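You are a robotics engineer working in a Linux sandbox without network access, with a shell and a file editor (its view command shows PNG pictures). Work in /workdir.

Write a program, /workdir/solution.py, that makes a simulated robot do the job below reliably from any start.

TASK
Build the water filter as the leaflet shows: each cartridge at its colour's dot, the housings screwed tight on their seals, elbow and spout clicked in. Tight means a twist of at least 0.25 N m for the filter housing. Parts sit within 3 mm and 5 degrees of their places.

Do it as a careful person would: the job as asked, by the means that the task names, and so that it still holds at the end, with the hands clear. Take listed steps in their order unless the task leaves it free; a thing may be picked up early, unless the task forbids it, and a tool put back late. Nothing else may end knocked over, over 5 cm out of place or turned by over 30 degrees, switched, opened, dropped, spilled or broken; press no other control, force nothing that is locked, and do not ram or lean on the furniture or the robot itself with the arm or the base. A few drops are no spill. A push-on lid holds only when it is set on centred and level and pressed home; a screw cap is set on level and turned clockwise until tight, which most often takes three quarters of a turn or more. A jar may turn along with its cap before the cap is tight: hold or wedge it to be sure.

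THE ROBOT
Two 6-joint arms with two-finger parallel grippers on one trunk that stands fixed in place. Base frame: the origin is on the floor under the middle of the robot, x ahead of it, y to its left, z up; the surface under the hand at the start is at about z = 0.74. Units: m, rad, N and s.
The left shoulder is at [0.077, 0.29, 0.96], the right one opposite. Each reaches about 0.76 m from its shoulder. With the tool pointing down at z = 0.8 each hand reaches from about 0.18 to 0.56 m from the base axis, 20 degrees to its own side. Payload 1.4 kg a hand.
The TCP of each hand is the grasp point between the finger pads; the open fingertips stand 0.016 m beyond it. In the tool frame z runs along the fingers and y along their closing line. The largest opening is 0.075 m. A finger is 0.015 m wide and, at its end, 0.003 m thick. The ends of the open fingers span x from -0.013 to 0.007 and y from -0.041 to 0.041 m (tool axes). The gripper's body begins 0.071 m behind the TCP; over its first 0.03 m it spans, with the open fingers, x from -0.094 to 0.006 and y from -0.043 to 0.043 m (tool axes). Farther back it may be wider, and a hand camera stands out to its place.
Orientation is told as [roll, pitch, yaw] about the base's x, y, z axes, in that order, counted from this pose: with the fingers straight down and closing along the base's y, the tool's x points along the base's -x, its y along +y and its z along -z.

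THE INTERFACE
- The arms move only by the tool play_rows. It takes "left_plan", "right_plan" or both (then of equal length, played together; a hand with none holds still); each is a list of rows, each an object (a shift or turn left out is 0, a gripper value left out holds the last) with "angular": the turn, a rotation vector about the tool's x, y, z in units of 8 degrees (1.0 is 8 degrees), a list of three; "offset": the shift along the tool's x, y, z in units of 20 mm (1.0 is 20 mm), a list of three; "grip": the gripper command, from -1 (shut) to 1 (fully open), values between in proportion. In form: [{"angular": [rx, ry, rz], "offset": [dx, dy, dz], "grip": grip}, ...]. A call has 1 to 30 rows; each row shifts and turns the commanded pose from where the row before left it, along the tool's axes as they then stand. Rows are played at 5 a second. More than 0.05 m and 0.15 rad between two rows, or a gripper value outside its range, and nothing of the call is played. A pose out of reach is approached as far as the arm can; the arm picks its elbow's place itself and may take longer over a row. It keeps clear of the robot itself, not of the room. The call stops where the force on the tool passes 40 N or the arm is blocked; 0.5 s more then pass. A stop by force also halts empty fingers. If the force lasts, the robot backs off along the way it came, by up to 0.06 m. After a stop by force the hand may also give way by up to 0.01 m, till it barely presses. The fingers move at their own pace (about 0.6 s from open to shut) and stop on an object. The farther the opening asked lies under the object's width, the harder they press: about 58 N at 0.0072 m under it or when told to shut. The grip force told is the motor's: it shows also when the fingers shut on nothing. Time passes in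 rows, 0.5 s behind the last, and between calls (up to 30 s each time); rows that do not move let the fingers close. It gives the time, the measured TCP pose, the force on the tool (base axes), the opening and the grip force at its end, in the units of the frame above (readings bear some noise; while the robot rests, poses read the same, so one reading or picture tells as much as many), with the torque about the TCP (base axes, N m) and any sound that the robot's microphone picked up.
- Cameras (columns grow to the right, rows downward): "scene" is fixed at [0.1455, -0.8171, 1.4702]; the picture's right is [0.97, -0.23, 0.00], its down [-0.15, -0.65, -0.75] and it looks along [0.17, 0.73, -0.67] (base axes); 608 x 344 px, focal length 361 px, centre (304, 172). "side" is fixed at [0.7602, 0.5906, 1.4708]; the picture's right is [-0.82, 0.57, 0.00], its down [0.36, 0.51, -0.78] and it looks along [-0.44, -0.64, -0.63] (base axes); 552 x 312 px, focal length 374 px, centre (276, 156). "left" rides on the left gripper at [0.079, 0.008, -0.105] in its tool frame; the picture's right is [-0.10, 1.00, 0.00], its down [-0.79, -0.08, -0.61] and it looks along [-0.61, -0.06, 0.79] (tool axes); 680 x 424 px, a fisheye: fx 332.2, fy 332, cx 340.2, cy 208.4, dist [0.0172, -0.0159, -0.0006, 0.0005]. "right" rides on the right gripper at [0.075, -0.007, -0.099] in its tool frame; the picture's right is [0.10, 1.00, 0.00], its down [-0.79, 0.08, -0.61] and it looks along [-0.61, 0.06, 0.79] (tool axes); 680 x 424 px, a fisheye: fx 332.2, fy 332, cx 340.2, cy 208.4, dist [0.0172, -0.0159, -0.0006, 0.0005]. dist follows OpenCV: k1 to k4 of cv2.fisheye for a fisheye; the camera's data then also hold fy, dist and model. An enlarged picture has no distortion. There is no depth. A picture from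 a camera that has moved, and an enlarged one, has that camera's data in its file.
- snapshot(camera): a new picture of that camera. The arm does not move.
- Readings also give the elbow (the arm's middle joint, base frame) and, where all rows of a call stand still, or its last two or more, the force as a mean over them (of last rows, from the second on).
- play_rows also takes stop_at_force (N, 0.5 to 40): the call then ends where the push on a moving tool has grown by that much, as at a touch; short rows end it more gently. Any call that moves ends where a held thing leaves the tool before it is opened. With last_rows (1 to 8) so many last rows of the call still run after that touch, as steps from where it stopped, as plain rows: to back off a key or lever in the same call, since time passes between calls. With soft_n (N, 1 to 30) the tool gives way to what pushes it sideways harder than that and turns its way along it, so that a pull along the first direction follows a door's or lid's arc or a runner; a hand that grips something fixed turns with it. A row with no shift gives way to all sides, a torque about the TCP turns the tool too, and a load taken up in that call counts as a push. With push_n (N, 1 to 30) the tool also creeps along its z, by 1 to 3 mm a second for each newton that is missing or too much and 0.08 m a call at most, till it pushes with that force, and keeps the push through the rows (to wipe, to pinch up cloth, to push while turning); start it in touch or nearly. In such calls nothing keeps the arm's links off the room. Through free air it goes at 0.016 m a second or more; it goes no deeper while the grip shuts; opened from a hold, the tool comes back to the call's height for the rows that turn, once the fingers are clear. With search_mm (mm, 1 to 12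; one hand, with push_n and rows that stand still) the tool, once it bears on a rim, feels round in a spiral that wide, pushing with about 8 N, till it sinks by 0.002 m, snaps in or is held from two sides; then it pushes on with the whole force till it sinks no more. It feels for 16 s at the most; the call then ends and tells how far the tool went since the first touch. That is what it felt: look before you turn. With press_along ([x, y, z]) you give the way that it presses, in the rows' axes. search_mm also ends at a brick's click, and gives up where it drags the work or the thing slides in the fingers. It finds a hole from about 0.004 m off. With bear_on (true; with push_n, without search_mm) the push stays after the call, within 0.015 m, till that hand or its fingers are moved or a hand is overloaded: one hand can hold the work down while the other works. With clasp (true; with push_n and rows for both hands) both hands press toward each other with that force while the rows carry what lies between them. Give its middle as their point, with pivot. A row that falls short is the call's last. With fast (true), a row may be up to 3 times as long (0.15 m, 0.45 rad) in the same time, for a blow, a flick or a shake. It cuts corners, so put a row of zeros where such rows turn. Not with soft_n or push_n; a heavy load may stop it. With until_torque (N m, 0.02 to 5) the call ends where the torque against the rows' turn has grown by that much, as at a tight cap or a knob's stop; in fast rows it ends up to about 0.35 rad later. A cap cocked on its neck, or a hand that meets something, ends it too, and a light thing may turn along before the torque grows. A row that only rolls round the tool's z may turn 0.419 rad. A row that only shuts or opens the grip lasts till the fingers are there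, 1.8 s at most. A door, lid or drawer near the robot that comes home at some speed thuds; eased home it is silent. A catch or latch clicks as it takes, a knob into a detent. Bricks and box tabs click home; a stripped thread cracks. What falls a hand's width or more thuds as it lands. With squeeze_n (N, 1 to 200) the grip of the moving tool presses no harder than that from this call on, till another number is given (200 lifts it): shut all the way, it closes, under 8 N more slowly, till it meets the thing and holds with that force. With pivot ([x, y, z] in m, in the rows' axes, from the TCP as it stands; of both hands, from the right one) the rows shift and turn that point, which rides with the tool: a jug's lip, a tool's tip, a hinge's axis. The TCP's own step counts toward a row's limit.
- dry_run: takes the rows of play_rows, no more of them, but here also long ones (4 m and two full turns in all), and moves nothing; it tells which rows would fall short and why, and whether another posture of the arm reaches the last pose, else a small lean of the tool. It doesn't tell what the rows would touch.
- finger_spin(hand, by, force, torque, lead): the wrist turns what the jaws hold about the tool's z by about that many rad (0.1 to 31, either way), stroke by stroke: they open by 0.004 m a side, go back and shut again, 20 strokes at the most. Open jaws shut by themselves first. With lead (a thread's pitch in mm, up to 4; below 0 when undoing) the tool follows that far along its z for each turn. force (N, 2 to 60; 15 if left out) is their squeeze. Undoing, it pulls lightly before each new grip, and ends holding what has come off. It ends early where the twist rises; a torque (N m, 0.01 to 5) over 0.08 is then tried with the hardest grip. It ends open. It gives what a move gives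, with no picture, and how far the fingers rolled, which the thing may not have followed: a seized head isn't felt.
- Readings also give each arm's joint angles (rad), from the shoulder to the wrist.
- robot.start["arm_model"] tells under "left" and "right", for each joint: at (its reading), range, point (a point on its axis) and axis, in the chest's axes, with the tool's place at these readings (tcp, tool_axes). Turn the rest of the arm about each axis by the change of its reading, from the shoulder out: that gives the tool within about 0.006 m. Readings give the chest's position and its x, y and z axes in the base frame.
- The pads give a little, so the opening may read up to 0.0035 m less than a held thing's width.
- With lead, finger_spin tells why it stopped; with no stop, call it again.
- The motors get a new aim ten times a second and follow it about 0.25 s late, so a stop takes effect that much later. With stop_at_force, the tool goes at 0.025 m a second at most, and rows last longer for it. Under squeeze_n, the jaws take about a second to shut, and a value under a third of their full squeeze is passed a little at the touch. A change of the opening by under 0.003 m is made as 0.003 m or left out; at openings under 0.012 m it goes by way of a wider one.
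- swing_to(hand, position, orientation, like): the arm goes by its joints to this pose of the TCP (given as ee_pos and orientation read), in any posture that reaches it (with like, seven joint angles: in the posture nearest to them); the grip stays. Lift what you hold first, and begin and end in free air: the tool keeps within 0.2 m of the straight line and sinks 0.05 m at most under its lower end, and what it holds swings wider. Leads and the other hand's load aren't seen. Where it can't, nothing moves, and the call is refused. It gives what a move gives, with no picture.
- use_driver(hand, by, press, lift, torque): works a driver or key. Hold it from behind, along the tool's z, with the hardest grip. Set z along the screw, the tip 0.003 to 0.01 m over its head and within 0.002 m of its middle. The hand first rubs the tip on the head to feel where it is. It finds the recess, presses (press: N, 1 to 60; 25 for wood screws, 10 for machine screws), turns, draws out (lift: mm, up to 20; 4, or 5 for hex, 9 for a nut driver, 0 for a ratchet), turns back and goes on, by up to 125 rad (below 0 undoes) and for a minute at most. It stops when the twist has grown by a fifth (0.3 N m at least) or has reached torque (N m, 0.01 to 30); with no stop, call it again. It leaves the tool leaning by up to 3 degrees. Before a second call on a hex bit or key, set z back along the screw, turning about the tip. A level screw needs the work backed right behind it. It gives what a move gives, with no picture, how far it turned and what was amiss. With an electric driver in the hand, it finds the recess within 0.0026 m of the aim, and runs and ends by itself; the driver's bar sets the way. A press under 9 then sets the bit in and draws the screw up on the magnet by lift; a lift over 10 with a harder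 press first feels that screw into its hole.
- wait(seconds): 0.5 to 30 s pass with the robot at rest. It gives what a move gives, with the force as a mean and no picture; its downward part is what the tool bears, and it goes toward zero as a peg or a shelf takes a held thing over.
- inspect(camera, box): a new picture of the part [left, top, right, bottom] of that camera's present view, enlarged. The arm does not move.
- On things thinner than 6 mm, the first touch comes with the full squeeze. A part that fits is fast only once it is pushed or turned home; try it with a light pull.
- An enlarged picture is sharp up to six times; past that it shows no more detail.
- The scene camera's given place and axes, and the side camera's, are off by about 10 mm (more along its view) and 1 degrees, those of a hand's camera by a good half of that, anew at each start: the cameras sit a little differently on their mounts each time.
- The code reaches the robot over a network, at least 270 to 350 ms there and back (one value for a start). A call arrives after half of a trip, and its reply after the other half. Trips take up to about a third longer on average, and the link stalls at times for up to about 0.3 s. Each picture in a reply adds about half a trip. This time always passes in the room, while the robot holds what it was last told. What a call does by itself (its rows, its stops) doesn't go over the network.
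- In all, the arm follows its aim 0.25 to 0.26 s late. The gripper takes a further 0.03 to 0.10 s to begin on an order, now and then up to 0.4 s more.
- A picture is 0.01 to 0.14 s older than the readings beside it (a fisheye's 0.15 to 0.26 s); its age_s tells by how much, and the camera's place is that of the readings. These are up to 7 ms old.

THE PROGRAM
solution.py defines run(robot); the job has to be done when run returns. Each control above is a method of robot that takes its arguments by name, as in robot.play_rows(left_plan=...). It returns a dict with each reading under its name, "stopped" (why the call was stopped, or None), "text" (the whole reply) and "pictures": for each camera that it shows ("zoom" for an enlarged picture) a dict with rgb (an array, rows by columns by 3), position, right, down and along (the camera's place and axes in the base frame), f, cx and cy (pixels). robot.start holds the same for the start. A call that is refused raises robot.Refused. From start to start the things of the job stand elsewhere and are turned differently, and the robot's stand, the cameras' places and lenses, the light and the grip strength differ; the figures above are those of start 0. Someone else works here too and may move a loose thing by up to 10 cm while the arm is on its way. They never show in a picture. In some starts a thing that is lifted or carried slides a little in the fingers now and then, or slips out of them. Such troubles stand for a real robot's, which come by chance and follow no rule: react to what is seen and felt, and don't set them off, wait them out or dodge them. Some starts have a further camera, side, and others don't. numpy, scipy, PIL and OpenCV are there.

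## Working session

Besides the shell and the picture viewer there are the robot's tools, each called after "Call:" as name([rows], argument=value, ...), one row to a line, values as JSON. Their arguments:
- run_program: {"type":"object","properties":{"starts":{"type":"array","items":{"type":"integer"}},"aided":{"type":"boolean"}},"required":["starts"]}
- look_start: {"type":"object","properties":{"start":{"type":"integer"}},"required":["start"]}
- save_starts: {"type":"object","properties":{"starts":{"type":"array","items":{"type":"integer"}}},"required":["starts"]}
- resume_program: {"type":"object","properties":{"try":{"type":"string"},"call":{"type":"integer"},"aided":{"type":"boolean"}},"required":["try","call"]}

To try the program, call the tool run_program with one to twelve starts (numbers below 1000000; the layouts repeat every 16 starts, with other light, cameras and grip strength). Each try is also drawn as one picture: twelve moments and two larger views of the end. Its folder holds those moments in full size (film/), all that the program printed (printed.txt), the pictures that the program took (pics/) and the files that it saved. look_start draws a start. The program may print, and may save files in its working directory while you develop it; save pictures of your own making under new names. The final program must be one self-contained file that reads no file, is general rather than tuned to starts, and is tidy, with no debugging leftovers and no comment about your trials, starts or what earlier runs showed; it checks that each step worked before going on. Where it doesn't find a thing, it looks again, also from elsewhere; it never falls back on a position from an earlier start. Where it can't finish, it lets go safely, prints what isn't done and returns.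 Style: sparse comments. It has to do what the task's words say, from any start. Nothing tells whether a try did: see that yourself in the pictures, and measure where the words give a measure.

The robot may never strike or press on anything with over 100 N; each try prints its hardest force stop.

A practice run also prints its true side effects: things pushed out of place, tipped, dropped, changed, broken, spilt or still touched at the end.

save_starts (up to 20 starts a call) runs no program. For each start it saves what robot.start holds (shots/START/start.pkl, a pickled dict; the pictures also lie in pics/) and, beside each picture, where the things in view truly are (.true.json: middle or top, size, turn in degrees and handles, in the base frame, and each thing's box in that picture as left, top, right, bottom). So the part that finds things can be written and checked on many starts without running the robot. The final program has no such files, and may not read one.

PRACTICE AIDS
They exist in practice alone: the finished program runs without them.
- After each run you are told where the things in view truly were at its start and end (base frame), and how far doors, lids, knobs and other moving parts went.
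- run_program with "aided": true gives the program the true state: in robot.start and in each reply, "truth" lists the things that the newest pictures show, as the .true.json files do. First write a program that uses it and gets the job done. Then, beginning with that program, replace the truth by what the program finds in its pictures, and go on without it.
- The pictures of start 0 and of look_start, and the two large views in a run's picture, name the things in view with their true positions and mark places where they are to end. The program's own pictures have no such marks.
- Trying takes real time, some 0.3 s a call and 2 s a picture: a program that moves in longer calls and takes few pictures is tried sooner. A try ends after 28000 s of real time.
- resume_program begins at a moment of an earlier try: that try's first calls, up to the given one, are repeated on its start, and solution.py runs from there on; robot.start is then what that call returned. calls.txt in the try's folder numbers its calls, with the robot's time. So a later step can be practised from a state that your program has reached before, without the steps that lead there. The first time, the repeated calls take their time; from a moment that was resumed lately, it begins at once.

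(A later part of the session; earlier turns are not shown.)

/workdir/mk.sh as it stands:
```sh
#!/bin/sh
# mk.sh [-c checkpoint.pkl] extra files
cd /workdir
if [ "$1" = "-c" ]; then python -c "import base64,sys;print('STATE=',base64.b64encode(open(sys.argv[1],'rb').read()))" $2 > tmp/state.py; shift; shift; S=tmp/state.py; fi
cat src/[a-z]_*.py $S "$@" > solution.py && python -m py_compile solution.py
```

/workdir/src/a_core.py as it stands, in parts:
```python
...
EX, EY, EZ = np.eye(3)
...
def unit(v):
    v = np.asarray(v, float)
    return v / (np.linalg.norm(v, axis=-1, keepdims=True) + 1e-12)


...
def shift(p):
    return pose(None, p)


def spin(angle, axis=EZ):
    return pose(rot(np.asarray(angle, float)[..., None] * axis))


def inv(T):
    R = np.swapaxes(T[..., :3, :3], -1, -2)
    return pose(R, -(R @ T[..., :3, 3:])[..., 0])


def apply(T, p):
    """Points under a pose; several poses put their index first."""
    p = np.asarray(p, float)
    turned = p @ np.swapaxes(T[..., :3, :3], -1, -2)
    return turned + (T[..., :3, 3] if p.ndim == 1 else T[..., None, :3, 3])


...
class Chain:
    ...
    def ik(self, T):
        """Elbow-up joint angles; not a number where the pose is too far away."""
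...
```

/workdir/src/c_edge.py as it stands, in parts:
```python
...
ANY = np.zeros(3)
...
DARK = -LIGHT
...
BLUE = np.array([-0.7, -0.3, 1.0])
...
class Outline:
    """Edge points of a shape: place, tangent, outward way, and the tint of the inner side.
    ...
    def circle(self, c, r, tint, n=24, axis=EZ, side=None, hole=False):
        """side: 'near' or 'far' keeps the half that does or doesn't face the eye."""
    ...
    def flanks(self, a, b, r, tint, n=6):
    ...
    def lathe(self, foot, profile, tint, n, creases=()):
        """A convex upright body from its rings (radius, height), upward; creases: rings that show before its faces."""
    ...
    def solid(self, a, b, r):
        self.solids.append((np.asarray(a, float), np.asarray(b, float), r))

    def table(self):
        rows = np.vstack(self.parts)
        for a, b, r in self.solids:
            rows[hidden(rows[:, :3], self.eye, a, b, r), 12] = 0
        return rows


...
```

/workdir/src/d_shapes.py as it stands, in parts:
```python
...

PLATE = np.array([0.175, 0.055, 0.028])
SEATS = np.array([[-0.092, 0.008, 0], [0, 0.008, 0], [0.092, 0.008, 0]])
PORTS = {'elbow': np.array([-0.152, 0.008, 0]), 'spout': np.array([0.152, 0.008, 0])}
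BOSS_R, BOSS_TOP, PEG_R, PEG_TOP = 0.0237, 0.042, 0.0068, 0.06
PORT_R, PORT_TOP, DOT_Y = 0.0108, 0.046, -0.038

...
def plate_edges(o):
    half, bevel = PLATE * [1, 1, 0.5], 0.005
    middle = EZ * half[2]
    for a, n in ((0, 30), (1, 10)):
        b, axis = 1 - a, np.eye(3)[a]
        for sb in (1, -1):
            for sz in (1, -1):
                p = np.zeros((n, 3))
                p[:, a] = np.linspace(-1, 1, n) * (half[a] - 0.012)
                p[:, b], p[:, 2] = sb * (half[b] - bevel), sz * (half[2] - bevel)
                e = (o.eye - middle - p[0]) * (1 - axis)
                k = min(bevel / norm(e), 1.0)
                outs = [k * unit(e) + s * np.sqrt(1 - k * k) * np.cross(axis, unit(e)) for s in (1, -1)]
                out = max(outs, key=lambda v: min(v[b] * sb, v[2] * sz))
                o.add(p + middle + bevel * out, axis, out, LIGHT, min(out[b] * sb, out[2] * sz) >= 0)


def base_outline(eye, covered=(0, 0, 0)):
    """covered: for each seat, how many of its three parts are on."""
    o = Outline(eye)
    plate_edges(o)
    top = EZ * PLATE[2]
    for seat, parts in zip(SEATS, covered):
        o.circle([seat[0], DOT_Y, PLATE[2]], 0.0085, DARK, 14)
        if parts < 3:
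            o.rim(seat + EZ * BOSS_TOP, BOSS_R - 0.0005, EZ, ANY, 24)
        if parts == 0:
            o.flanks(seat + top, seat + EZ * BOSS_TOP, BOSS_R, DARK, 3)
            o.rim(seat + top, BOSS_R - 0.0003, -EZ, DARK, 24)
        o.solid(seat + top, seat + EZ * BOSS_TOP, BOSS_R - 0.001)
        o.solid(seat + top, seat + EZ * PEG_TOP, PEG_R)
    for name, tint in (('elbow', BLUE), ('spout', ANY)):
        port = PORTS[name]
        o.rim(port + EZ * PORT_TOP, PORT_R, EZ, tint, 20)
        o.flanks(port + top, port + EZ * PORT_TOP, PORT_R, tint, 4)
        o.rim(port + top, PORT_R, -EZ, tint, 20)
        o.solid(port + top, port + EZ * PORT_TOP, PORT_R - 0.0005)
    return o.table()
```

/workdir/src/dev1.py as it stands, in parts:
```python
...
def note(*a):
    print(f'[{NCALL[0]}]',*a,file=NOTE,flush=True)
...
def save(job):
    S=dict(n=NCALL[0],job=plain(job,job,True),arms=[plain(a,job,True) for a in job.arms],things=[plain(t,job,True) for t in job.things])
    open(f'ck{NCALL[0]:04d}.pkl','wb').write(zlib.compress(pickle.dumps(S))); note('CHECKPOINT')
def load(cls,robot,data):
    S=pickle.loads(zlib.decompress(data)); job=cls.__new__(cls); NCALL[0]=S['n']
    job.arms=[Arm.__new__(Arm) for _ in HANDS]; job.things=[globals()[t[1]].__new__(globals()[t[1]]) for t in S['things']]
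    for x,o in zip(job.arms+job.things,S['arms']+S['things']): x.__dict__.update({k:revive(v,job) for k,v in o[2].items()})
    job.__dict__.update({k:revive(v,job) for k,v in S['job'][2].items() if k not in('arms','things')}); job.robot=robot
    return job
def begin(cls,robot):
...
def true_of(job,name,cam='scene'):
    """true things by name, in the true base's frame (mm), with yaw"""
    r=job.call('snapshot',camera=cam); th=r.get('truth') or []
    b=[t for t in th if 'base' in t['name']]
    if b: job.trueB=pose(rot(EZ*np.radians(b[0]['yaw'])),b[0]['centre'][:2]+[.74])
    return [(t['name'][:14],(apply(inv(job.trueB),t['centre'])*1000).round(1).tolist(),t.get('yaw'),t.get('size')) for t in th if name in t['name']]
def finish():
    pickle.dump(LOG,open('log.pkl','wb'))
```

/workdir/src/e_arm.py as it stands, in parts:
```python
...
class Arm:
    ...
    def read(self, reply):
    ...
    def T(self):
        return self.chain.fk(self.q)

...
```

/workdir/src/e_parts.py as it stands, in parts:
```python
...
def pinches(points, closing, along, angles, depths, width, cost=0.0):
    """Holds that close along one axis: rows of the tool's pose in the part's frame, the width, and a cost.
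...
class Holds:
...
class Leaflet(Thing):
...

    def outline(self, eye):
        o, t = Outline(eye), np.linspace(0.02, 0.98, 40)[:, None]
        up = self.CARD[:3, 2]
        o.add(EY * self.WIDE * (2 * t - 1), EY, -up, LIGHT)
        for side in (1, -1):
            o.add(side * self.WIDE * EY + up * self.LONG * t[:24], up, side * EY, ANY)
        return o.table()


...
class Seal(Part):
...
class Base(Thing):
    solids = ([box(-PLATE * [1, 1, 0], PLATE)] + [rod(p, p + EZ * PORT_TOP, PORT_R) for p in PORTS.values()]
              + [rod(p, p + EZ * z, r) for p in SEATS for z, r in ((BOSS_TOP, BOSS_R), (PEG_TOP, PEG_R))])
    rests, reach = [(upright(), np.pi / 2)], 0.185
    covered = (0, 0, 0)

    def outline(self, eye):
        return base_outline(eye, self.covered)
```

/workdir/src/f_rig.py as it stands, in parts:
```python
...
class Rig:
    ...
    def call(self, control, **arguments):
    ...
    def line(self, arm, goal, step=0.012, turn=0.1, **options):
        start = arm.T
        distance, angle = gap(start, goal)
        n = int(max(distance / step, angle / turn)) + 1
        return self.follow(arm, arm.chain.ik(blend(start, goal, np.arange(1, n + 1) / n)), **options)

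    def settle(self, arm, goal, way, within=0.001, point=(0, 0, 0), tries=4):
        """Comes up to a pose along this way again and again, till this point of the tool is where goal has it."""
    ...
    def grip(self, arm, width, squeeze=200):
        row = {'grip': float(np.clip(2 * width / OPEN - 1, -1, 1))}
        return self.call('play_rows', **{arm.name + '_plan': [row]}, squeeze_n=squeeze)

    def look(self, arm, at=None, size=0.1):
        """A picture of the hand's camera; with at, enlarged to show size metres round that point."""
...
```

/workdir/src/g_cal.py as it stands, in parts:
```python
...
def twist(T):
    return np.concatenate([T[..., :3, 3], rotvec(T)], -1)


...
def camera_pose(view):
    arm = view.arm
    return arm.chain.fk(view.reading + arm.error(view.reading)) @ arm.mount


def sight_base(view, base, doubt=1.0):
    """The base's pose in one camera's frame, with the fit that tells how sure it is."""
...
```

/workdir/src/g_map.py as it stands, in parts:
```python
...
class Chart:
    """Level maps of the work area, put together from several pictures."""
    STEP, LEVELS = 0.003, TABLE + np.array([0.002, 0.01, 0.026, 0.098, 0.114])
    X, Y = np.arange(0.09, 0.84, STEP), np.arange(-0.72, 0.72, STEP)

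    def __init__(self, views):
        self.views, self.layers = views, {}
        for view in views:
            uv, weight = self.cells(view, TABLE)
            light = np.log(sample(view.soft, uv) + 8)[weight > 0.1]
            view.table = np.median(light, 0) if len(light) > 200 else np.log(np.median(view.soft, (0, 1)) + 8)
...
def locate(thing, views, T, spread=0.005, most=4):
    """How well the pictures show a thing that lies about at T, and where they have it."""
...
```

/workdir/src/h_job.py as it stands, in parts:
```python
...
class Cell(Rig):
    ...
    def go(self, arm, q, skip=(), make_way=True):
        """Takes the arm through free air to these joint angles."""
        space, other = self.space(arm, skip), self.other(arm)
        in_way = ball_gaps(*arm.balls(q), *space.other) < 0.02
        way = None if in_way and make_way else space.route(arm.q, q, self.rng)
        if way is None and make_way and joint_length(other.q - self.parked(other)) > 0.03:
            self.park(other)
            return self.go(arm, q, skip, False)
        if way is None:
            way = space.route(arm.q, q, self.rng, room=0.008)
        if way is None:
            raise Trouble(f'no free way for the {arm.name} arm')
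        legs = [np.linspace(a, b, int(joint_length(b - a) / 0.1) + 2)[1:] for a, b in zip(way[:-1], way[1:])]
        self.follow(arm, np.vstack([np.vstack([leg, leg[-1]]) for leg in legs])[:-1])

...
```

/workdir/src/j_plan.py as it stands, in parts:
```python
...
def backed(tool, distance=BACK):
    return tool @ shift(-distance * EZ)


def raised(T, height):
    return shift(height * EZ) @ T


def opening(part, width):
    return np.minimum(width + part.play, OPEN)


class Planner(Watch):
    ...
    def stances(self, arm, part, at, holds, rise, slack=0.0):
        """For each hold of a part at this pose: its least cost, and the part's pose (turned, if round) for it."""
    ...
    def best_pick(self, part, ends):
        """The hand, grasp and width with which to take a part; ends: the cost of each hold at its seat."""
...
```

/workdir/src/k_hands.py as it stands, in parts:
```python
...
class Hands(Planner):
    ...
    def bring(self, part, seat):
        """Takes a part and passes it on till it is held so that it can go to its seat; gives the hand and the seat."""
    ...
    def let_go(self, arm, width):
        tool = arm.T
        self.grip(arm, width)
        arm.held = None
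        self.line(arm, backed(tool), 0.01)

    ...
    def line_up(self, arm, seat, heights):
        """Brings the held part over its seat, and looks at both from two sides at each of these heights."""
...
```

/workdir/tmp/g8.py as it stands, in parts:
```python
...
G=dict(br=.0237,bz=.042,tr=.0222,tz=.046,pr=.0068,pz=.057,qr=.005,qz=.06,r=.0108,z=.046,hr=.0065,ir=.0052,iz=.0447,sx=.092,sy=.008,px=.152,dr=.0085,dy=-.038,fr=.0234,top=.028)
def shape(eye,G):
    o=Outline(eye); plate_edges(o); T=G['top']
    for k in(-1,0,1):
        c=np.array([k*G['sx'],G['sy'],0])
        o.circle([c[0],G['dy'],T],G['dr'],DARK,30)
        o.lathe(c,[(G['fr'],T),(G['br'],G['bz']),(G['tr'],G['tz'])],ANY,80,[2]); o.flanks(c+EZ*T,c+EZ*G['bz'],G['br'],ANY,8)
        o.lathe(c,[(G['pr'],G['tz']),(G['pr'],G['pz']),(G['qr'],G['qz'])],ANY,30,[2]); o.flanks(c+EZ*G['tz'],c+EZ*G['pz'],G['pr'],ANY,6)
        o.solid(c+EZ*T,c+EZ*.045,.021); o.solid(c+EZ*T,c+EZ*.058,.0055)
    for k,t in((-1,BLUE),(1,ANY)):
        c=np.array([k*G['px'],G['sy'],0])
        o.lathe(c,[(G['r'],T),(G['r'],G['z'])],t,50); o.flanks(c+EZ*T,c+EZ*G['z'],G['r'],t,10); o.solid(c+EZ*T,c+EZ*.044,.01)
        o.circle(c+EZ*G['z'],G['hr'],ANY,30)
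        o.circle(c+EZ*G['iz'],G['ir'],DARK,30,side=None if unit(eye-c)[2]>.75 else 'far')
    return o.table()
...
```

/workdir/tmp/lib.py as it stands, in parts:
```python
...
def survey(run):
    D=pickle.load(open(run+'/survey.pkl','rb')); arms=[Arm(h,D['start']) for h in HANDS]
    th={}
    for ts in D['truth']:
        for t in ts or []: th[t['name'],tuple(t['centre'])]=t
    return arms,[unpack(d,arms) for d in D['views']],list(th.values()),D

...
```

View /workdir/tmp/m.png

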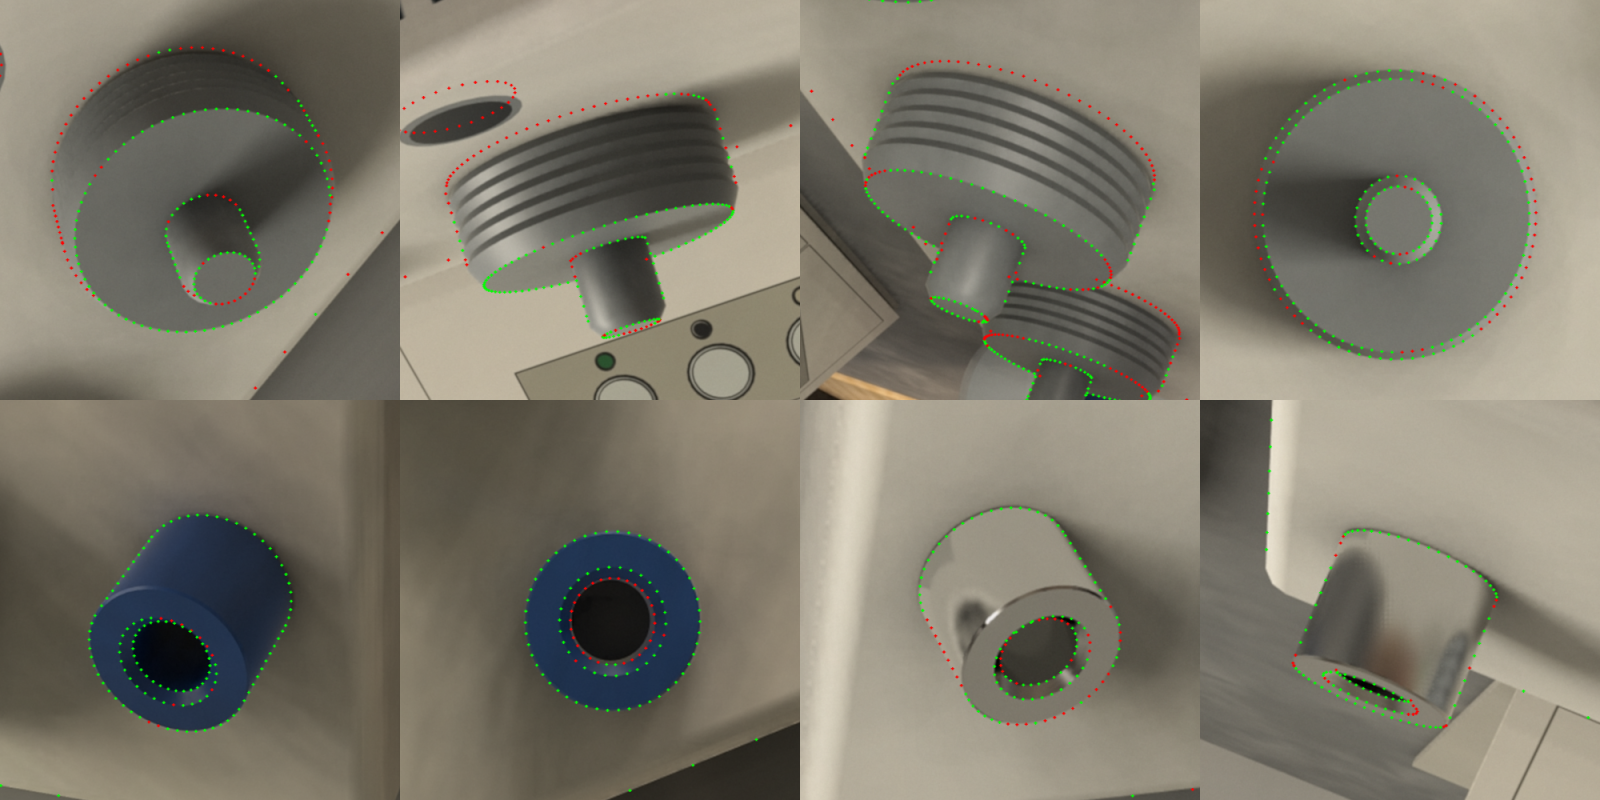

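```bash
cd /workdir && sed -i 's/^def shape(eye,G):/G.update(top=.030,z=.048,iz=.0467,bz=.043,br=.0237); PLATE[2]=.030\ndef shape(eye,G):/' tmp/g8.py && python tmp/g8.py
```

```text
0.759 {'br': 24.11, 'bz': 42.74, 'tr': 22.36, 'tz': 46.01, 'pr': 6.79, 'pz': 57.92, 'qr': 5.15, 'qz': 60.0, 'r': 10.91, 'z': 47.96, 'hr': 6.64, 'ir': 5.33, 'iz': 46.64, 'sx': 92.03, 'sy': 8.03, 'px': 152.02, 'dr': 8.9, 'dy': -37.95, 'fr': 23.88, 'top': 30.16}
```

View /workdir/tmp/m.png

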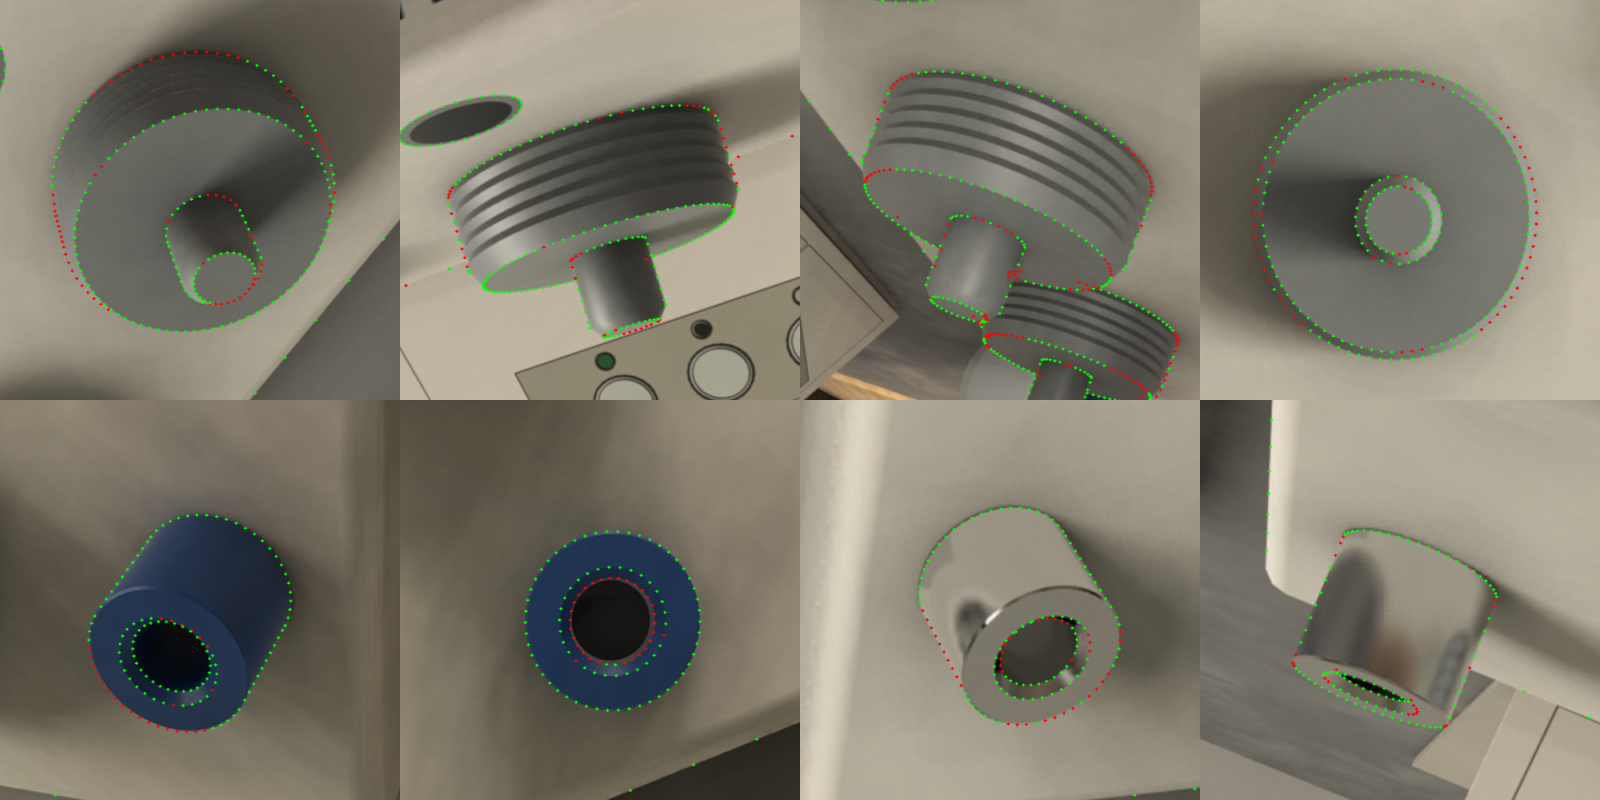

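```bash
cd /workdir && python - <<'E'
p='src/d_shapes.py'; s=open(p).read()
s=s.replace("PLATE = np.array([0.175, 0.055, 0.028])","PLATE = np.array([0.175, 0.055, 0.03])")
s=s.replace("0.0237, 0.042, 0.0068, 0.06","0.024, 0.046, 0.0068, 0.06").replace("0.0108, 0.046, -0.038","0.0109, 0.048, -0.038")
s=s.replace("((0, 30), (1, 10))","((0, 40), (1, 14))")
a=s.index("def base_outline")
s=s[:a]+'''def base_outline(eye):
    o, top = Outline(eye), PLATE[2]
    plate_edges(o)
    for seat in SEATS:
        o.circle([seat[0], DOT_Y, top], 0.0089, DARK, 16)
        o.lathe(seat, [(BOSS_R, top), (BOSS_R, 0.0428), (0.0224, BOSS_TOP)], DARK, 36, [2])
        o.flanks(seat + EZ * top, seat + EZ * 0.043, BOSS_R - 0.0002, DARK, 3)
        o.solid(seat + EZ * top, seat + EZ * 0.045, 0.0215)
        o.lathe(seat, [(PEG_R, BOSS_TOP), (PEG_R, 0.058), (0.0051, PEG_TOP)], ANY, 10)
        o.flanks(seat + EZ * BOSS_TOP, seat + EZ * 0.058, PEG_R, ANY, 3)
        o.solid(seat + EZ * top, seat + EZ * 0.059, 0.0058)
    for name, tint in (('elbow', BLUE), ('spout', ANY)):
        port = PORTS[name]
        o.lathe(port, [(PORT_R, top), (PORT_R, PORT_TOP)], tint, 24)
        o.flanks(port + EZ * top, port + EZ * PORT_TOP, PORT_R, tint, 5)
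        o.circle(port + EZ * PORT_TOP, 0.0066, ANY, 10)
        o.solid(port + EZ * top, port + EZ * (PORT_TOP - 0.001), PORT_R - 0.0007)
    return o.table()
'''
open(p,'w').write(s)
p='src/e_parts.py'; s=open(p).read()
s=s.replace("""    covered = (0, 0, 0)

    def outline(self, eye):
        return base_outline(eye, self.covered)""","""
    def outline(self, eye):
        return base_outline(eye)""")
open(p,'w').write(s)
p='src/g_map.py'; s=open(p).read()
s=s.replace("[0.002, 0.01, 0.026, 0.098, 0.114]","[0.002, 0.01, 0.028, 0.098, 0.114]")
open(p,'w').write(s)
E
cat > exp2.py <<'E'
def run(robot):
    c=begin(Hands,robot); t=time.process_time()
    learn=c.learn
    def l(views,S,base):
        r=learn(views,S,base); note('sight',len(S),np.round([sight_base(v,r,.2)[1].share for v in S],2)); note([(twist(inv(X)@inv(camera_pose(v))@r)*1e3).round(1).tolist() for v,X,_ in S.values()][-6:]); return r
    c.learn=l
    try:
        c.survey(); save(c)
        note('cpu',time.process_time()-t,c.dots)
        tr=true_of(c,'')
        for t in c.things:
            m=(apply(inv(c.base.T)@t.T,t.middle)*1000); note(t.name,min(((m-x[1])[:2].round(1) for x in tr),key=norm))
    except Exception: note(traceback.format_exc()); print('EXC')
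    finish()
E
sh mk.sh src/dev1.py exp2.py
```

```text
(no output)
```

Call:
run_program(starts=[20,16], aided=true)

```text
start 20: the program ran to its end; ended at 114 s after 41 calls; force stops 0; side effects: none; picture: runs/017_start20/film.png
truly, at the start (base frame, m): water filter base middle [0.491, 0.054, 0.77], turned -89.0 degrees; red seal middle [0.36, 0.074, 0.751], turned -90.0 degrees; white filter cartridge middle [0.456, -0.34, 0.789], turned 118.0 degrees; red seal middle [0.36, -0.016, 0.751], turned -90.0 degrees; black filter cartridge middle [0.372, -0.185, 0.789], turned -150.0 degrees; red seal middle [0.36, -0.106, 0.751], turned -90.0 degrees; green filter cartridge middle [0.357, -0.326, 0.789], turned 12.0 degrees; filter housing middle [0.356, 0.335, 0.769], turned 27.0 degrees; filter housing middle [0.505, 0.492, 0.769], turned 94.0 degrees; filter housing middle [0.508, 0.314, 0.769], turned 20.0 degrees; swan-neck spout middle [0.558, -0.195, 0.747], turned -94.0 degrees; blue inlet elbow middle [0.569, -0.308, 0.748], turned -119.0 degrees; wooden rest middle [0.36, -0.016, 0.744], turned -90.0 degrees; leaflet middle [0.718, 0.142, 0.873], turned -91.0 degrees
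truly, at the end (base frame, m): water filter base middle [0.491, 0.054, 0.77], turned -89.0 degrees; red seal middle [0.36, 0.074, 0.751], turned -90.0 degrees; white filter cartridge middle [0.456, -0.34, 0.789], turned 118.0 degrees; red seal middle [0.36, -0.016, 0.751], turned -90.0 degrees; black filter cartridge middle [0.372, -0.185, 0.789], turned -150.0 degrees; red seal middle [0.36, -0.106, 0.751], turned -90.0 degrees; green filter cartridge middle [0.357, -0.326, 0.789], turned 12.0 degrees; filter housing middle [0.356, 0.335, 0.769], turned 27.0 degrees; filter housing middle [0.505, 0.492, 0.769], turned 94.0 degrees; filter housing middle [0.508, 0.314, 0.769], turned 20.0 degrees; swan-neck spout middle [0.558, -0.195, 0.747], turned -94.0 degrees; blue inlet elbow middle [0.569, -0.308, 0.748], turned -119.0 degrees; wooden rest middle [0.36, -0.016, 0.744], turned -90.0 degrees; leaflet middle [0.718, 0.142, 0.873], turned -91.0 degrees

start 16: the program ran to its end; ended at 128 s after 51 calls; force stops 0; side effects: none; picture: runs/017_start16/film.png
truly, at the start (base frame, m): water filter base middle [0.56, 0.073, 0.77], turned -94.0 degrees; red seal middle [0.22, 0.035, 0.751], turned -86.0 degrees; white filter cartridge middle [0.27, -0.461, 0.789], turned 1.0 degrees; red seal middle [0.227, -0.054, 0.751], turned -86.0 degrees; black filter cartridge middle [0.313, -0.314, 0.789], turned 12.0 degrees; red seal middle [0.234, -0.144, 0.751], turned -86.0 degrees; green filter cartridge middle [0.337, -0.447, 0.789], turned 48.0 degrees; filter housing middle [0.292, 0.15, 0.769], turned -91.0 degrees; filter housing middle [0.327, 0.36, 0.769], turned 28.0 degrees; filter housing middle [0.426, 0.126, 0.769],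 turned 106.0 degrees; swan-neck spout middle [0.487, -0.237, 0.747], turned -93.0 degrees; blue inlet elbow middle [0.434, -0.491, 0.748], turned -124.0 degrees; wooden rest middle [0.227, -0.054, 0.744], turned -86.0 degrees
truly, at the end (base frame, m): water filter base middle [0.56, 0.073, 0.77], turned -94.0 degrees; red seal middle [0.22, 0.035, 0.751], turned -86.0 degrees; white filter cartridge middle [0.27, -0.461, 0.789], turned 1.0 degrees; red seal middle [0.227, -0.054, 0.751], turned -86.0 degrees; black filter cartridge middle [0.313, -0.314, 0.789], turned 12.0 degrees; red seal middle [0.234, -0.144, 0.751], turned -86.0 degrees; green filter cartridge middle [0.337, -0.447, 0.789], turned 48.0 degrees; filter housing middle [0.292, 0.15, 0.769], turned -91.0 degrees; filter housing middle [0.327, 0.36, 0.769], turned 28.0 degrees; filter housing middle [0.426, 0.126, 0.769], turned 106.0 degrees; swan-neck spout middle [0.487, -0.237, 0.747], turned -93.0 degrees; blue inlet elbow middle [0.434, -0.491, 0.748], turned -124.0 degrees; leaflet middle [0.746, -0.07, 0.873], turned -91.0 degrees; wooden rest middle [0.227, -0.054, 0.744], turned -86.0 degrees
```

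```bash
cd /workdir && cat runs/017_start20/note.txt | cut -c1-300; grep -v 'sight\|\[\[' runs/017_start16/note.txt | tr '\n' ' '
```

```text
[34] sight 15 [0.86 0.85 0.82 0.84 0.79 0.76 0.69 0.77 0.8  0.89 0.86 0.76 0.87 0.9  0.81]
[34] [[-0.7, -0.6, 1.5, 2.3, 6.2, 4.7], [-2.4, -1.6, 1.5, 2.9, 4.7, 3.6], [-2.1, -4.9, 2.1, 1.6, 2.6, 2.3], [-1.6, 5.6, 0.2, 8.9, 0.5, 10.6], [1.1, 0.5, 1.1, 4.6, -5.1, 1.1], [-1.1, -0.4, -0.7, -1.6, 6.7, -2.5]]
[40] sight 17 [0.86 0.86 0.82 0.85 0.79 0.76 0.69 0.77 0.8  0.91 0.87 0.77 0.88 0.91 0.8  0.79 0.74]
[40] [[-2.1, -5.3, 1.7, -0.6, 2.1, 2.2], [-1.7, 5.4, 0.3, 8.4, 0.9, 10.3], [1.1, 0.5, 1.6, 4.9, -4.8, 1.0], [-1.1, -0.4, 0.2, -0.7, 6.5, -2.8], [0.0, -0.0, -0.5, 2.7, 3.8, 0.5], [-0.3, 0.5, -0.6, 8.9, 2.4, 1.3]]
[40] sight 17 [0.86 0.85 0.82 0.84 0.79 0.76 0.69 0.77 0.8  0.91 0.87 0.77 0.89 0.91 0.8  0.79 0.74]
[40] [[-2.1, -5.3, 1.7, -0.6, 2.1, 2.2], [-1.7, 5.4, 0.3, 8.4, 0.9, 10.3], [1.1, 0.5, 1.6, 4.9, -4.8, 1.0], [-1.1, -0.4, 0.2, -0.7, 6.5, -2.8], [0.0, -0.0, -0.5, 2.7, 3.8, 0.5], [-0.3, 0.5, -0.6, 8.9, 2.4, 1.3]]
[40] CHECKPOINT
[40] cpu 29.206216978 ['white', 'black', 'green']
[41] base [0. 0.]
[41] leaflet [ -0.1 -94.4]
[41] white cartridge [ 1.5 -4.3]
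[41] green cartridge [ 1.2 -3.5]
[41] black cartridge [ 0.3 -2.2]
[41] seal [-0.2 -0.6]
[41] seal [ 0.  -0.8]
[41] seal [ 0.  -1.4]
[41] elbow [ 3.2 -5.9]
[41] housing [-1.2  0.2]
[41] housing [ 0.2 -0.7]
[41] housing [-0.4  0. ]
[41] spout [ 1.9 -4. ]
[41] wooden rest [ 0.1 -0.8]
[50] CHECKPOINT [50] cpu 24.398445478000003 ['white', 'black', 'green'] [51] base [0. 0.] [51] leaflet [  4.8 -94.6] [51] green cartridge [4.3 2.3] [51] black cartridge [3.3 1.1] [51] white cartridge [5. 1.] [51] seal [4. 1.] [51] seal [2.8 0.8] [51] seal [ 2.  -0.3] [51] elbow [4.2 2.2] [51] housing [1.7 0.4] [51] housing [1.6 0.1] [51] housing [ 1.7 -0. ] [51] spout [3.  1.9] [51] wooden rest [3.5 1.7] 
```

```bash
cd /workdir && sed -i 's/for leg in legs\])\[:-1\])/for leg in legs]))/' src/h_job.py && cat > exp4.py <<'E'
def run(robot):
    c=begin(Hands,robot)
    try:
        part=c.seals[0]; seat=c.base.T@shift(SEATS[1]+EZ*.032)
        part.holds=Holds(pinches([0,0,.002],EX,EZ,range(-20,60,5),[.010,.0115],.057)); part.play=.012
        ends={arm: c.stances(arm, part, seat, part.holds, part.rise)[0] for arm in c.arms}
        arm,grasp,width=c.best_pick(part,ends); note(arm.name,grasp)
        c.grip(arm,.069); c.go(arm, arm.chain.ik(backed(part.T @ grasp)))
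        share,part.T=locate(part,[c.look(arm,part.T[:3,3],.05)],part.T,.003); note(share)
        tool=part.T@grasp; c.line(arm,backed(tool,.02)); c.line(arm,tool,.007); note(c.settle(arm,tool,tool[:3,2])); save(c)
        ims=[]
        for sq in (1,2,4,8,20):
            r=c.grip(arm,0,sq); c.call('wait',seconds=1); note(sq,arm.width,r[arm.name+'_grasp_force'],true_of(c,'seal'))
            ims.append(c.look(arm,part.T[:3,3],.045).rgb[:,:,::-1])
            if sq in(1,4):
                c.line(arm,raised(arm.T,.02)); ims.append(c.look(arm,part.T[:3,3]+EZ*.02,.045).rgb[:,:,::-1]); note(arm.width); c.line(arm,tool,.007)
        c.grip(arm,.069);ims.append(c.look(arm,part.T[:3,3],.045).rgb[:,:,::-1])
        cv2.imwrite('s.jpg',cv2.resize(np.vstack([np.hstack(ims[:4]),np.hstack(ims[4:])]),None,fx=.55,fy=.55,interpolation=cv2.INTER_AREA))
    except Exception: note(traceback.format_exc()); print('EXC')
    finish()
E
sh mk.sh -c runs/017_start20/ck0040.pkl src/dev1.py exp4.py
```

```text
(no output)
```

Call:
resume_program(try="runs/017_start20", call=40, aided=true)

```text
start 20: the program ran to its end; ended at 98 s after 0 calls; force stops 0; side effects: none; picture: runs/018_start20/film.png
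truly, at the start (base frame, m): water filter base middle [0.491, 0.054, 0.77], turned -89.0 degrees; red seal middle [0.36, 0.074, 0.751], turned -90.0 degrees; white filter cartridge middle [0.456, -0.34, 0.789], turned 118.0 degrees; red seal middle [0.36, -0.016, 0.751], turned -90.0 degrees; black filter cartridge middle [0.372, -0.185, 0.789], turned -150.0 degrees; red seal middle [0.36, -0.106, 0.751], turned -90.0 degrees; green filter cartridge middle [0.357, -0.326, 0.789], turned 12.0 degrees; filter housing middle [0.356, 0.335, 0.769], turned 27.0 degrees; filter housing middle [0.505, 0.492, 0.769], turned 94.0 degrees; filter housing middle [0.508, 0.314, 0.769], turned 20.0 degrees; swan-neck spout middle [0.558, -0.195, 0.747], turned -94.0 degrees; blue inlet elbow middle [0.569, -0.308, 0.748], turned -119.0 degrees; wooden rest middle [0.36, -0.016, 0.744], turned -90.0 degrees; leaflet middle [0.718, 0.142, 0.873], turned -91.0 degrees
truly, at the end (base frame, m): water filter base middle [0.491, 0.054, 0.77], turned -89.0 degrees; red seal middle [0.36, 0.074, 0.751], turned -90.0 degrees; white filter cartridge middle [0.456, -0.34, 0.789], turned 118.0 degrees; red seal middle [0.36, -0.016, 0.751], turned -90.0 degrees; black filter cartridge middle [0.372, -0.185, 0.789], turned -150.0 degrees; red seal middle [0.36, -0.106, 0.751], turned -90.0 degrees; green filter cartridge middle [0.357, -0.326, 0.789], turned 12.0 degrees; filter housing middle [0.356, 0.335, 0.769], turned 27.0 degrees; filter housing middle [0.505, 0.492, 0.769], turned 94.0 degrees; filter housing middle [0.508, 0.314, 0.769], turned 20.0 degrees; swan-neck spout middle [0.558, -0.195, 0.747], turned -94.0 degrees; blue inlet elbow middle [0.569, -0.308, 0.748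], turned -119.0 degrees; wooden rest middle [0.36, -0.016, 0.744], turned -90.0 degrees; leaflet middle [0.718, 0.142, 0.873], turned -91.0 degrees
EXC
```

```bash
cd /workdir && cat runs/018_start20/note.txt | cut -c1-200
```

```text
[40] Traceback (most recent call last):
  File "solution.py", line 2112, in run
    arm,grasp,width=c.best_pick(part,ends); note(arm.name,grasp)
                    ~~~~~~~~~~~^^^^^^^^^^^
  File "solution.py", line 1880, in best_pick
    raise Trouble(f'no way was found to take the {part.name}')
<run_path>.Trouble: no way was found to take the seal
```

View /workdir/runs/018_start20/s.jpg

```text
The path /workdir/runs/018_start20/s.jpg does not exist. Please provide a valid path.
```

```bash
cd /workdir && cat >> tmp/lib.py <<'E'
NOFILE=1
exec(open('/workdir/src/dev1.py').read())
def note(*a): print(*a)
def ck(f,cls=None): return load(cls or globals().get('Job',Hands),None,open(f,'rb').read())
E
cat > tmp/q2.py <<'E'
exec(open('/workdir/tmp/lib.py').read())
c=ck('runs/017_start20/ck0040.pkl')
part=c.seals[0]; print(part.T)
for nm,H,play,z in (('outer',Holds(pinches([0,0,.002],EX,EZ,range(-20,60,10),[.010,.0115],.057)),.012,.034),('wall',Seal.holds,.011,.046)):
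  part.play=play; seat=c.base.T@shift(SEATS[1]+EZ*z)
  for a in c.arms:
    print(nm,a.name,c.stances(a,part,part.T,H,.03)[0].round(1),c.stances(a,part,seat,H,.03)[0].round(1))
E
python tmp/q2.py
```

```text
[[ 1.      0.0001  0.      0.3522]
 [-0.0001  1.      0.      0.0731]
 [ 0.      0.      1.      0.749 ]
 [ 0.      0.      0.      1.    ]]
outer left [0.3 0.3 0.3 0.3 0.3 0.3 0.3 0.3 0.3 0.3 0.3 0.3 inf inf inf inf] [inf inf inf 0.4 inf 0.4 inf 0.4 inf 0.4 inf 0.4 inf inf inf inf]
outer right [0.3 0.3 0.3 0.3 0.3 0.3 0.3 0.3 0.3 0.4 inf inf inf inf inf inf] [inf inf inf inf inf inf inf 0.6 inf 0.5 inf 0.5 inf inf inf inf]
wall left [0.3 0.3 0.4 0.3 0.3 0.4 0.3 0.3 0.4 0.3 0.3 0.4 0.3 0.3 0.4 0.3 0.3 0.4 0.3 0.4 0.4 inf 0.4 0.4 inf inf inf inf inf inf inf inf inf inf inf inf inf inf inf inf inf inf inf inf inf inf inf inf] [inf inf inf inf inf inf inf inf inf inf inf inf inf inf inf inf inf inf inf inf inf inf inf inf inf inf inf inf inf inf inf inf inf inf inf inf inf inf inf inf inf inf inf inf inf inf inf inf]
wall right [0.3 0.3 0.4 0.3 0.3 0.4 0.3 0.3 0.4 0.3 0.4 0.4 0.4 0.5 0.5 inf inf inf inf inf inf inf inf inf inf inf inf inf inf inf inf inf inf inf inf inf inf inf inf inf inf inf inf inf inf inf inf inf] [inf inf inf inf inf inf inf inf inf inf inf inf inf inf inf inf inf inf inf inf inf inf inf inf inf inf inf inf inf inf inf inf inf inf inf inf inf inf inf inf inf inf inf inf inf inf inf inf]
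```

```bash
cd /workdir && sed -i 's/EZ\*.032)/EZ*.0345)/' exp4.py && sh mk.sh -c runs/017_start20/ck0040.pkl src/dev1.py exp4.py
```

```text
(no output)
```

Call:
resume_program(try="runs/017_start20", call=40, aided=true)

```text
start 20: the program ran to its end; ended at 114 s after 10 calls; force stops 0; side effects: none; picture: runs/019_start20/film.png
truly, at the start (base frame, m): water filter base middle [0.491, 0.054, 0.77], turned -89.0 degrees; red seal middle [0.36, 0.074, 0.751], turned -90.0 degrees; white filter cartridge middle [0.456, -0.34, 0.789], turned 118.0 degrees; red seal middle [0.36, -0.016, 0.751], turned -90.0 degrees; black filter cartridge middle [0.372, -0.185, 0.789], turned -150.0 degrees; red seal middle [0.36, -0.106, 0.751], turned -90.0 degrees; green filter cartridge middle [0.357, -0.326, 0.789], turned 12.0 degrees; filter housing middle [0.356, 0.335, 0.769], turned 27.0 degrees; filter housing middle [0.505, 0.492, 0.769], turned 94.0 degrees; filter housing middle [0.508, 0.314, 0.769], turned 20.0 degrees; swan-neck spout middle [0.558, -0.195, 0.747], turned -94.0 degrees; blue inlet elbow middle [0.569, -0.308, 0.748], turned -119.0 degrees; wooden rest middle [0.36, -0.016, 0.744], turned -90.0 degrees; leaflet middle [0.718, 0.142, 0.873], turned -91.0 degrees
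truly, at the end (base frame, m): water filter base middle [0.491, 0.054, 0.77], turned -89.0 degrees; red seal middle [0.361, 0.073, 0.751], turned -90.0 degrees; white filter cartridge middle [0.456, -0.34, 0.789], turned 118.0 degrees; red seal middle [0.361, -0.016, 0.751], turned -90.0 degrees; black filter cartridge middle [0.372, -0.185, 0.789], turned -150.0 degrees; red seal middle [0.361, -0.106, 0.751], turned -90.0 degrees; green filter cartridge middle [0.357, -0.326, 0.789], turned 12.0 degrees; filter housing middle [0.356, 0.335, 0.769], turned 27.0 degrees; filter housing middle [0.505, 0.492, 0.769], turned 94.0 degrees; filter housing middle [0.508, 0.314, 0.769], turned 20.0 degrees; swan-neck spout middle [0.558, -0.195, 0.747], turned -94.0 degrees; blue inlet elbow middle [0.569, -0.308, 0.748], turned -119.0 degrees; wooden rest middle [0.361, -0.016, 0.744], turned -90.0 degrees; leaflet middle [0.718, 0.142, 0.873], turned -91.0 degrees
EXC
```

```bash
cd /workdir && cat runs/019_start20/note.txt | cut -c1-200
```

```text
[40] left [[-0.     1.     0.    -0.   ]
 [ 1.    -0.     0.     0.001]
 [ 0.     0.    -1.     0.012]
 [ 0.     0.     0.     1.   ]]
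[43] 0.9625
[45] 0.0009358277539478482
[45] CHECKPOINT
[48] 1 0.0516 1.1 [('red seal', [-22.3, -129.6, 11.0], -90.0, [0.057, 0.057, 0.004]), ('red seal', [67.7, -131.2, 11.0], -90.0, [0.057, 0.057, 0.004]), ('red seal', [157.7, -132.8, 11.0], -90.0, [0.05
[50] STOPPED stopped in row 2 (left hand): the held thing left the tool; the commanded pose is now the measured one
[50] Traceback (most recent call last):
  File "solution.py", line 2121, in run
    c.line(arm,raised(arm.T,.02)); ims.append(c.look(arm,part.T[:3,3]+EZ*.02,.045).rgb[:,:,::-1]); note(arm.width); c.line(arm,tool,.007)
    ~~~~~~^^^^^^^^^^^^^^^^^^^^^^^
  File "solution.py", line 1171, in line
    return self.follow(arm, arm.chain.ik(blend(start, goal, np.arange(1, n + 1) / n)), **options)
           ~~~~~~~~~~~^^^^^^^^^^^^^^^^^^^^^^^^^^^^^^^^^^^^^^^^^^^^^^^^^^^^^^^^^^^^^^^^^^^^^^^^^^^
  File "solution.py", line 1162, in follow
    reply = self.play(arm, aims, **options)
  File "solution.py", line 2094, in played
    try: return play(arm,aims,*a,**k)
                ~~~~^^^^^^^^^^^^^^^^^
  File "solution.py", line 1146, in play
    raise Trouble(f"the {arm.name} arm was stopped: {reply['stopped']}")
<run_path>.Trouble: the left arm was stopped: stopped in row 2 (left hand): the held thing left the tool; the commanded pose is now the measured one
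```

View /workdir/runs/019_start20/s.jpg

```text
The path /workdir/runs/019_start20/s.jpg does not exist. Please provide a valid path.
```

```bash
cd /workdir && ls runs/019_start20/pics; python - <<'E'
import cv2,glob,numpy as np
f=sorted(glob.glob('runs/019_start20/pics/*zoom*.png')); cv2.imwrite('tmp/m.png',np.hstack([cv2.imread(x) for x in f]))
E
```

```text
054_left.json
054_left.png
058_zoom.json
058_zoom.png
064_scene.json
064_scene.png
065_zoom.json
065_zoom.png
```

View /workdir/tmp/m.png

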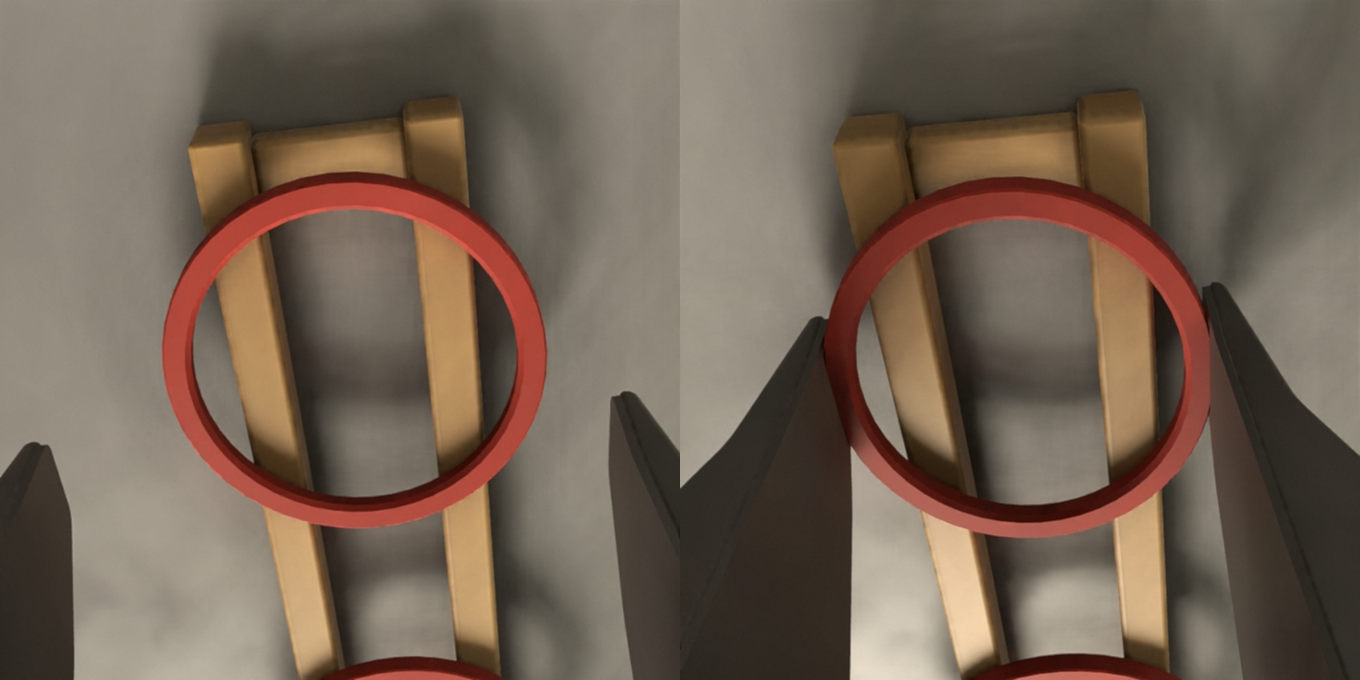

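```bash
cd /workdir && cat > exp4.py <<'E'
def run(robot):
    c=begin(Hands,robot)
    try:
        for k,tilt in ((0,0),(1,.1),(2,.17)):
            part=c.seals[k]; seat=c.base.T@shift(SEATS[k]+EZ*.0505)
            arm,seat=c.bring(part,seat); note(arm.grasp)
            side=unit(arm.grasp[:3,3]*[1,1,0])*.0265
            seat=seat@shift(side)@spin(tilt,np.cross(unit(side),EZ))@shift(-side); note('far z',apply(seat,-side)[2]-seat[2,3])
            c.line_up(arm,seat,[0.016]); c.settle(arm,raised(seat@arm.grasp,.004),-EZ,.0007)
            c.line(arm,raised(seat@arm.grasp,-.002),.003,free=False); note((apply(inv(c.base.T)@arm.T@inv(arm.grasp),EZ*.002)*1e3),true_of(c,'seal')[k:k+1])
            at=seat[:3,3]; ims=[c.look(a,at,.05).rgb[:,:,::-1] for a in c.arms]
            c.let_go(arm,opening(part,arm.span)); part.T=c.base.T@shift(SEATS[k]+EZ*.03); note([x[1] for x in true_of(c,'seal')])
            ims+=[c.look(a,at,.05).rgb[:,:,::-1] for a in c.arms]
            cv2.imwrite(f's{k}.jpg',cv2.resize(np.hstack(ims),None,fx=.55,fy=.55,interpolation=cv2.INTER_AREA))
        save(c)
    except Exception: note(traceback.format_exc()); print('EXC')
    finish()
E
sh mk.sh -c runs/017_start20/ck0040.pkl src/dev1.py exp4.py
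```

```text
(no output)
```

Call:
resume_program(try="runs/017_start20", call=40, aided=true)

```text
start 20: the program ran to its end; ended at 217 s after 71 calls; force stops 0; side effects: filter seal2 is still touched; picture: runs/020_start20/film.png
truly, at the start (base frame, m): water filter base middle [0.491, 0.054, 0.77], turned -89.0 degrees; red seal middle [0.36, 0.074, 0.751], turned -90.0 degrees; white filter cartridge middle [0.456, -0.34, 0.789], turned 118.0 degrees; red seal middle [0.36, -0.016, 0.751], turned -90.0 degrees; black filter cartridge middle [0.372, -0.185, 0.789], turned -150.0 degrees; red seal middle [0.36, -0.106, 0.751], turned -90.0 degrees; green filter cartridge middle [0.357, -0.326, 0.789], turned 12.0 degrees; filter housing middle [0.356, 0.335, 0.769], turned 27.0 degrees; filter housing middle [0.505, 0.492, 0.769], turned 94.0 degrees; filter housing middle [0.508, 0.314, 0.769], turned 20.0 degrees; swan-neck spout middle [0.558, -0.195, 0.747], turned -94.0 degrees; blue inlet elbow middle [0.569, -0.308, 0.748], turned -119.0 degrees; wooden rest middle [0.36, -0.016, 0.744], turned -90.0 degrees; leaflet middle [0.718, 0.142, 0.873], turned -91.0 degrees
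truly, at the end (base frame, m): water filter base middle [0.491, 0.054, 0.77], turned -89.0 degrees; red seal middle [0.498, 0.146, 0.772], turned -20.0 degrees; white filter cartridge middle [0.456, -0.34, 0.789], turned 118.0 degrees; red seal middle [0.499, 0.056, 0.781], turned -16.0 degrees; black filter cartridge middle [0.372, -0.185, 0.789], turned -150.0 degrees; red seal middle [0.36, -0.103, 0.779], turned -89.0 degrees; green filter cartridge middle [0.357, -0.326, 0.789], turned 12.0 degrees; filter housing middle [0.356, 0.335, 0.769], turned 27.0 degrees; filter housing middle [0.505, 0.492, 0.769], turned 94.0 degrees; filter housing middle [0.508, 0.314, 0.769], turned 20.0 degrees; swan-neck spout middle [0.558, -0.195, 0.747], turned -94.0 degrees; blue inlet elbow middle [0.569, -0.308, 0.748], turned -119.0 degrees; wooden rest middle [0.358, -0.012, 0.744], turned -90.0 degrees; leaflet middle [0.718, 0.142, 0.873], turned -91.0 degrees
EXC
```

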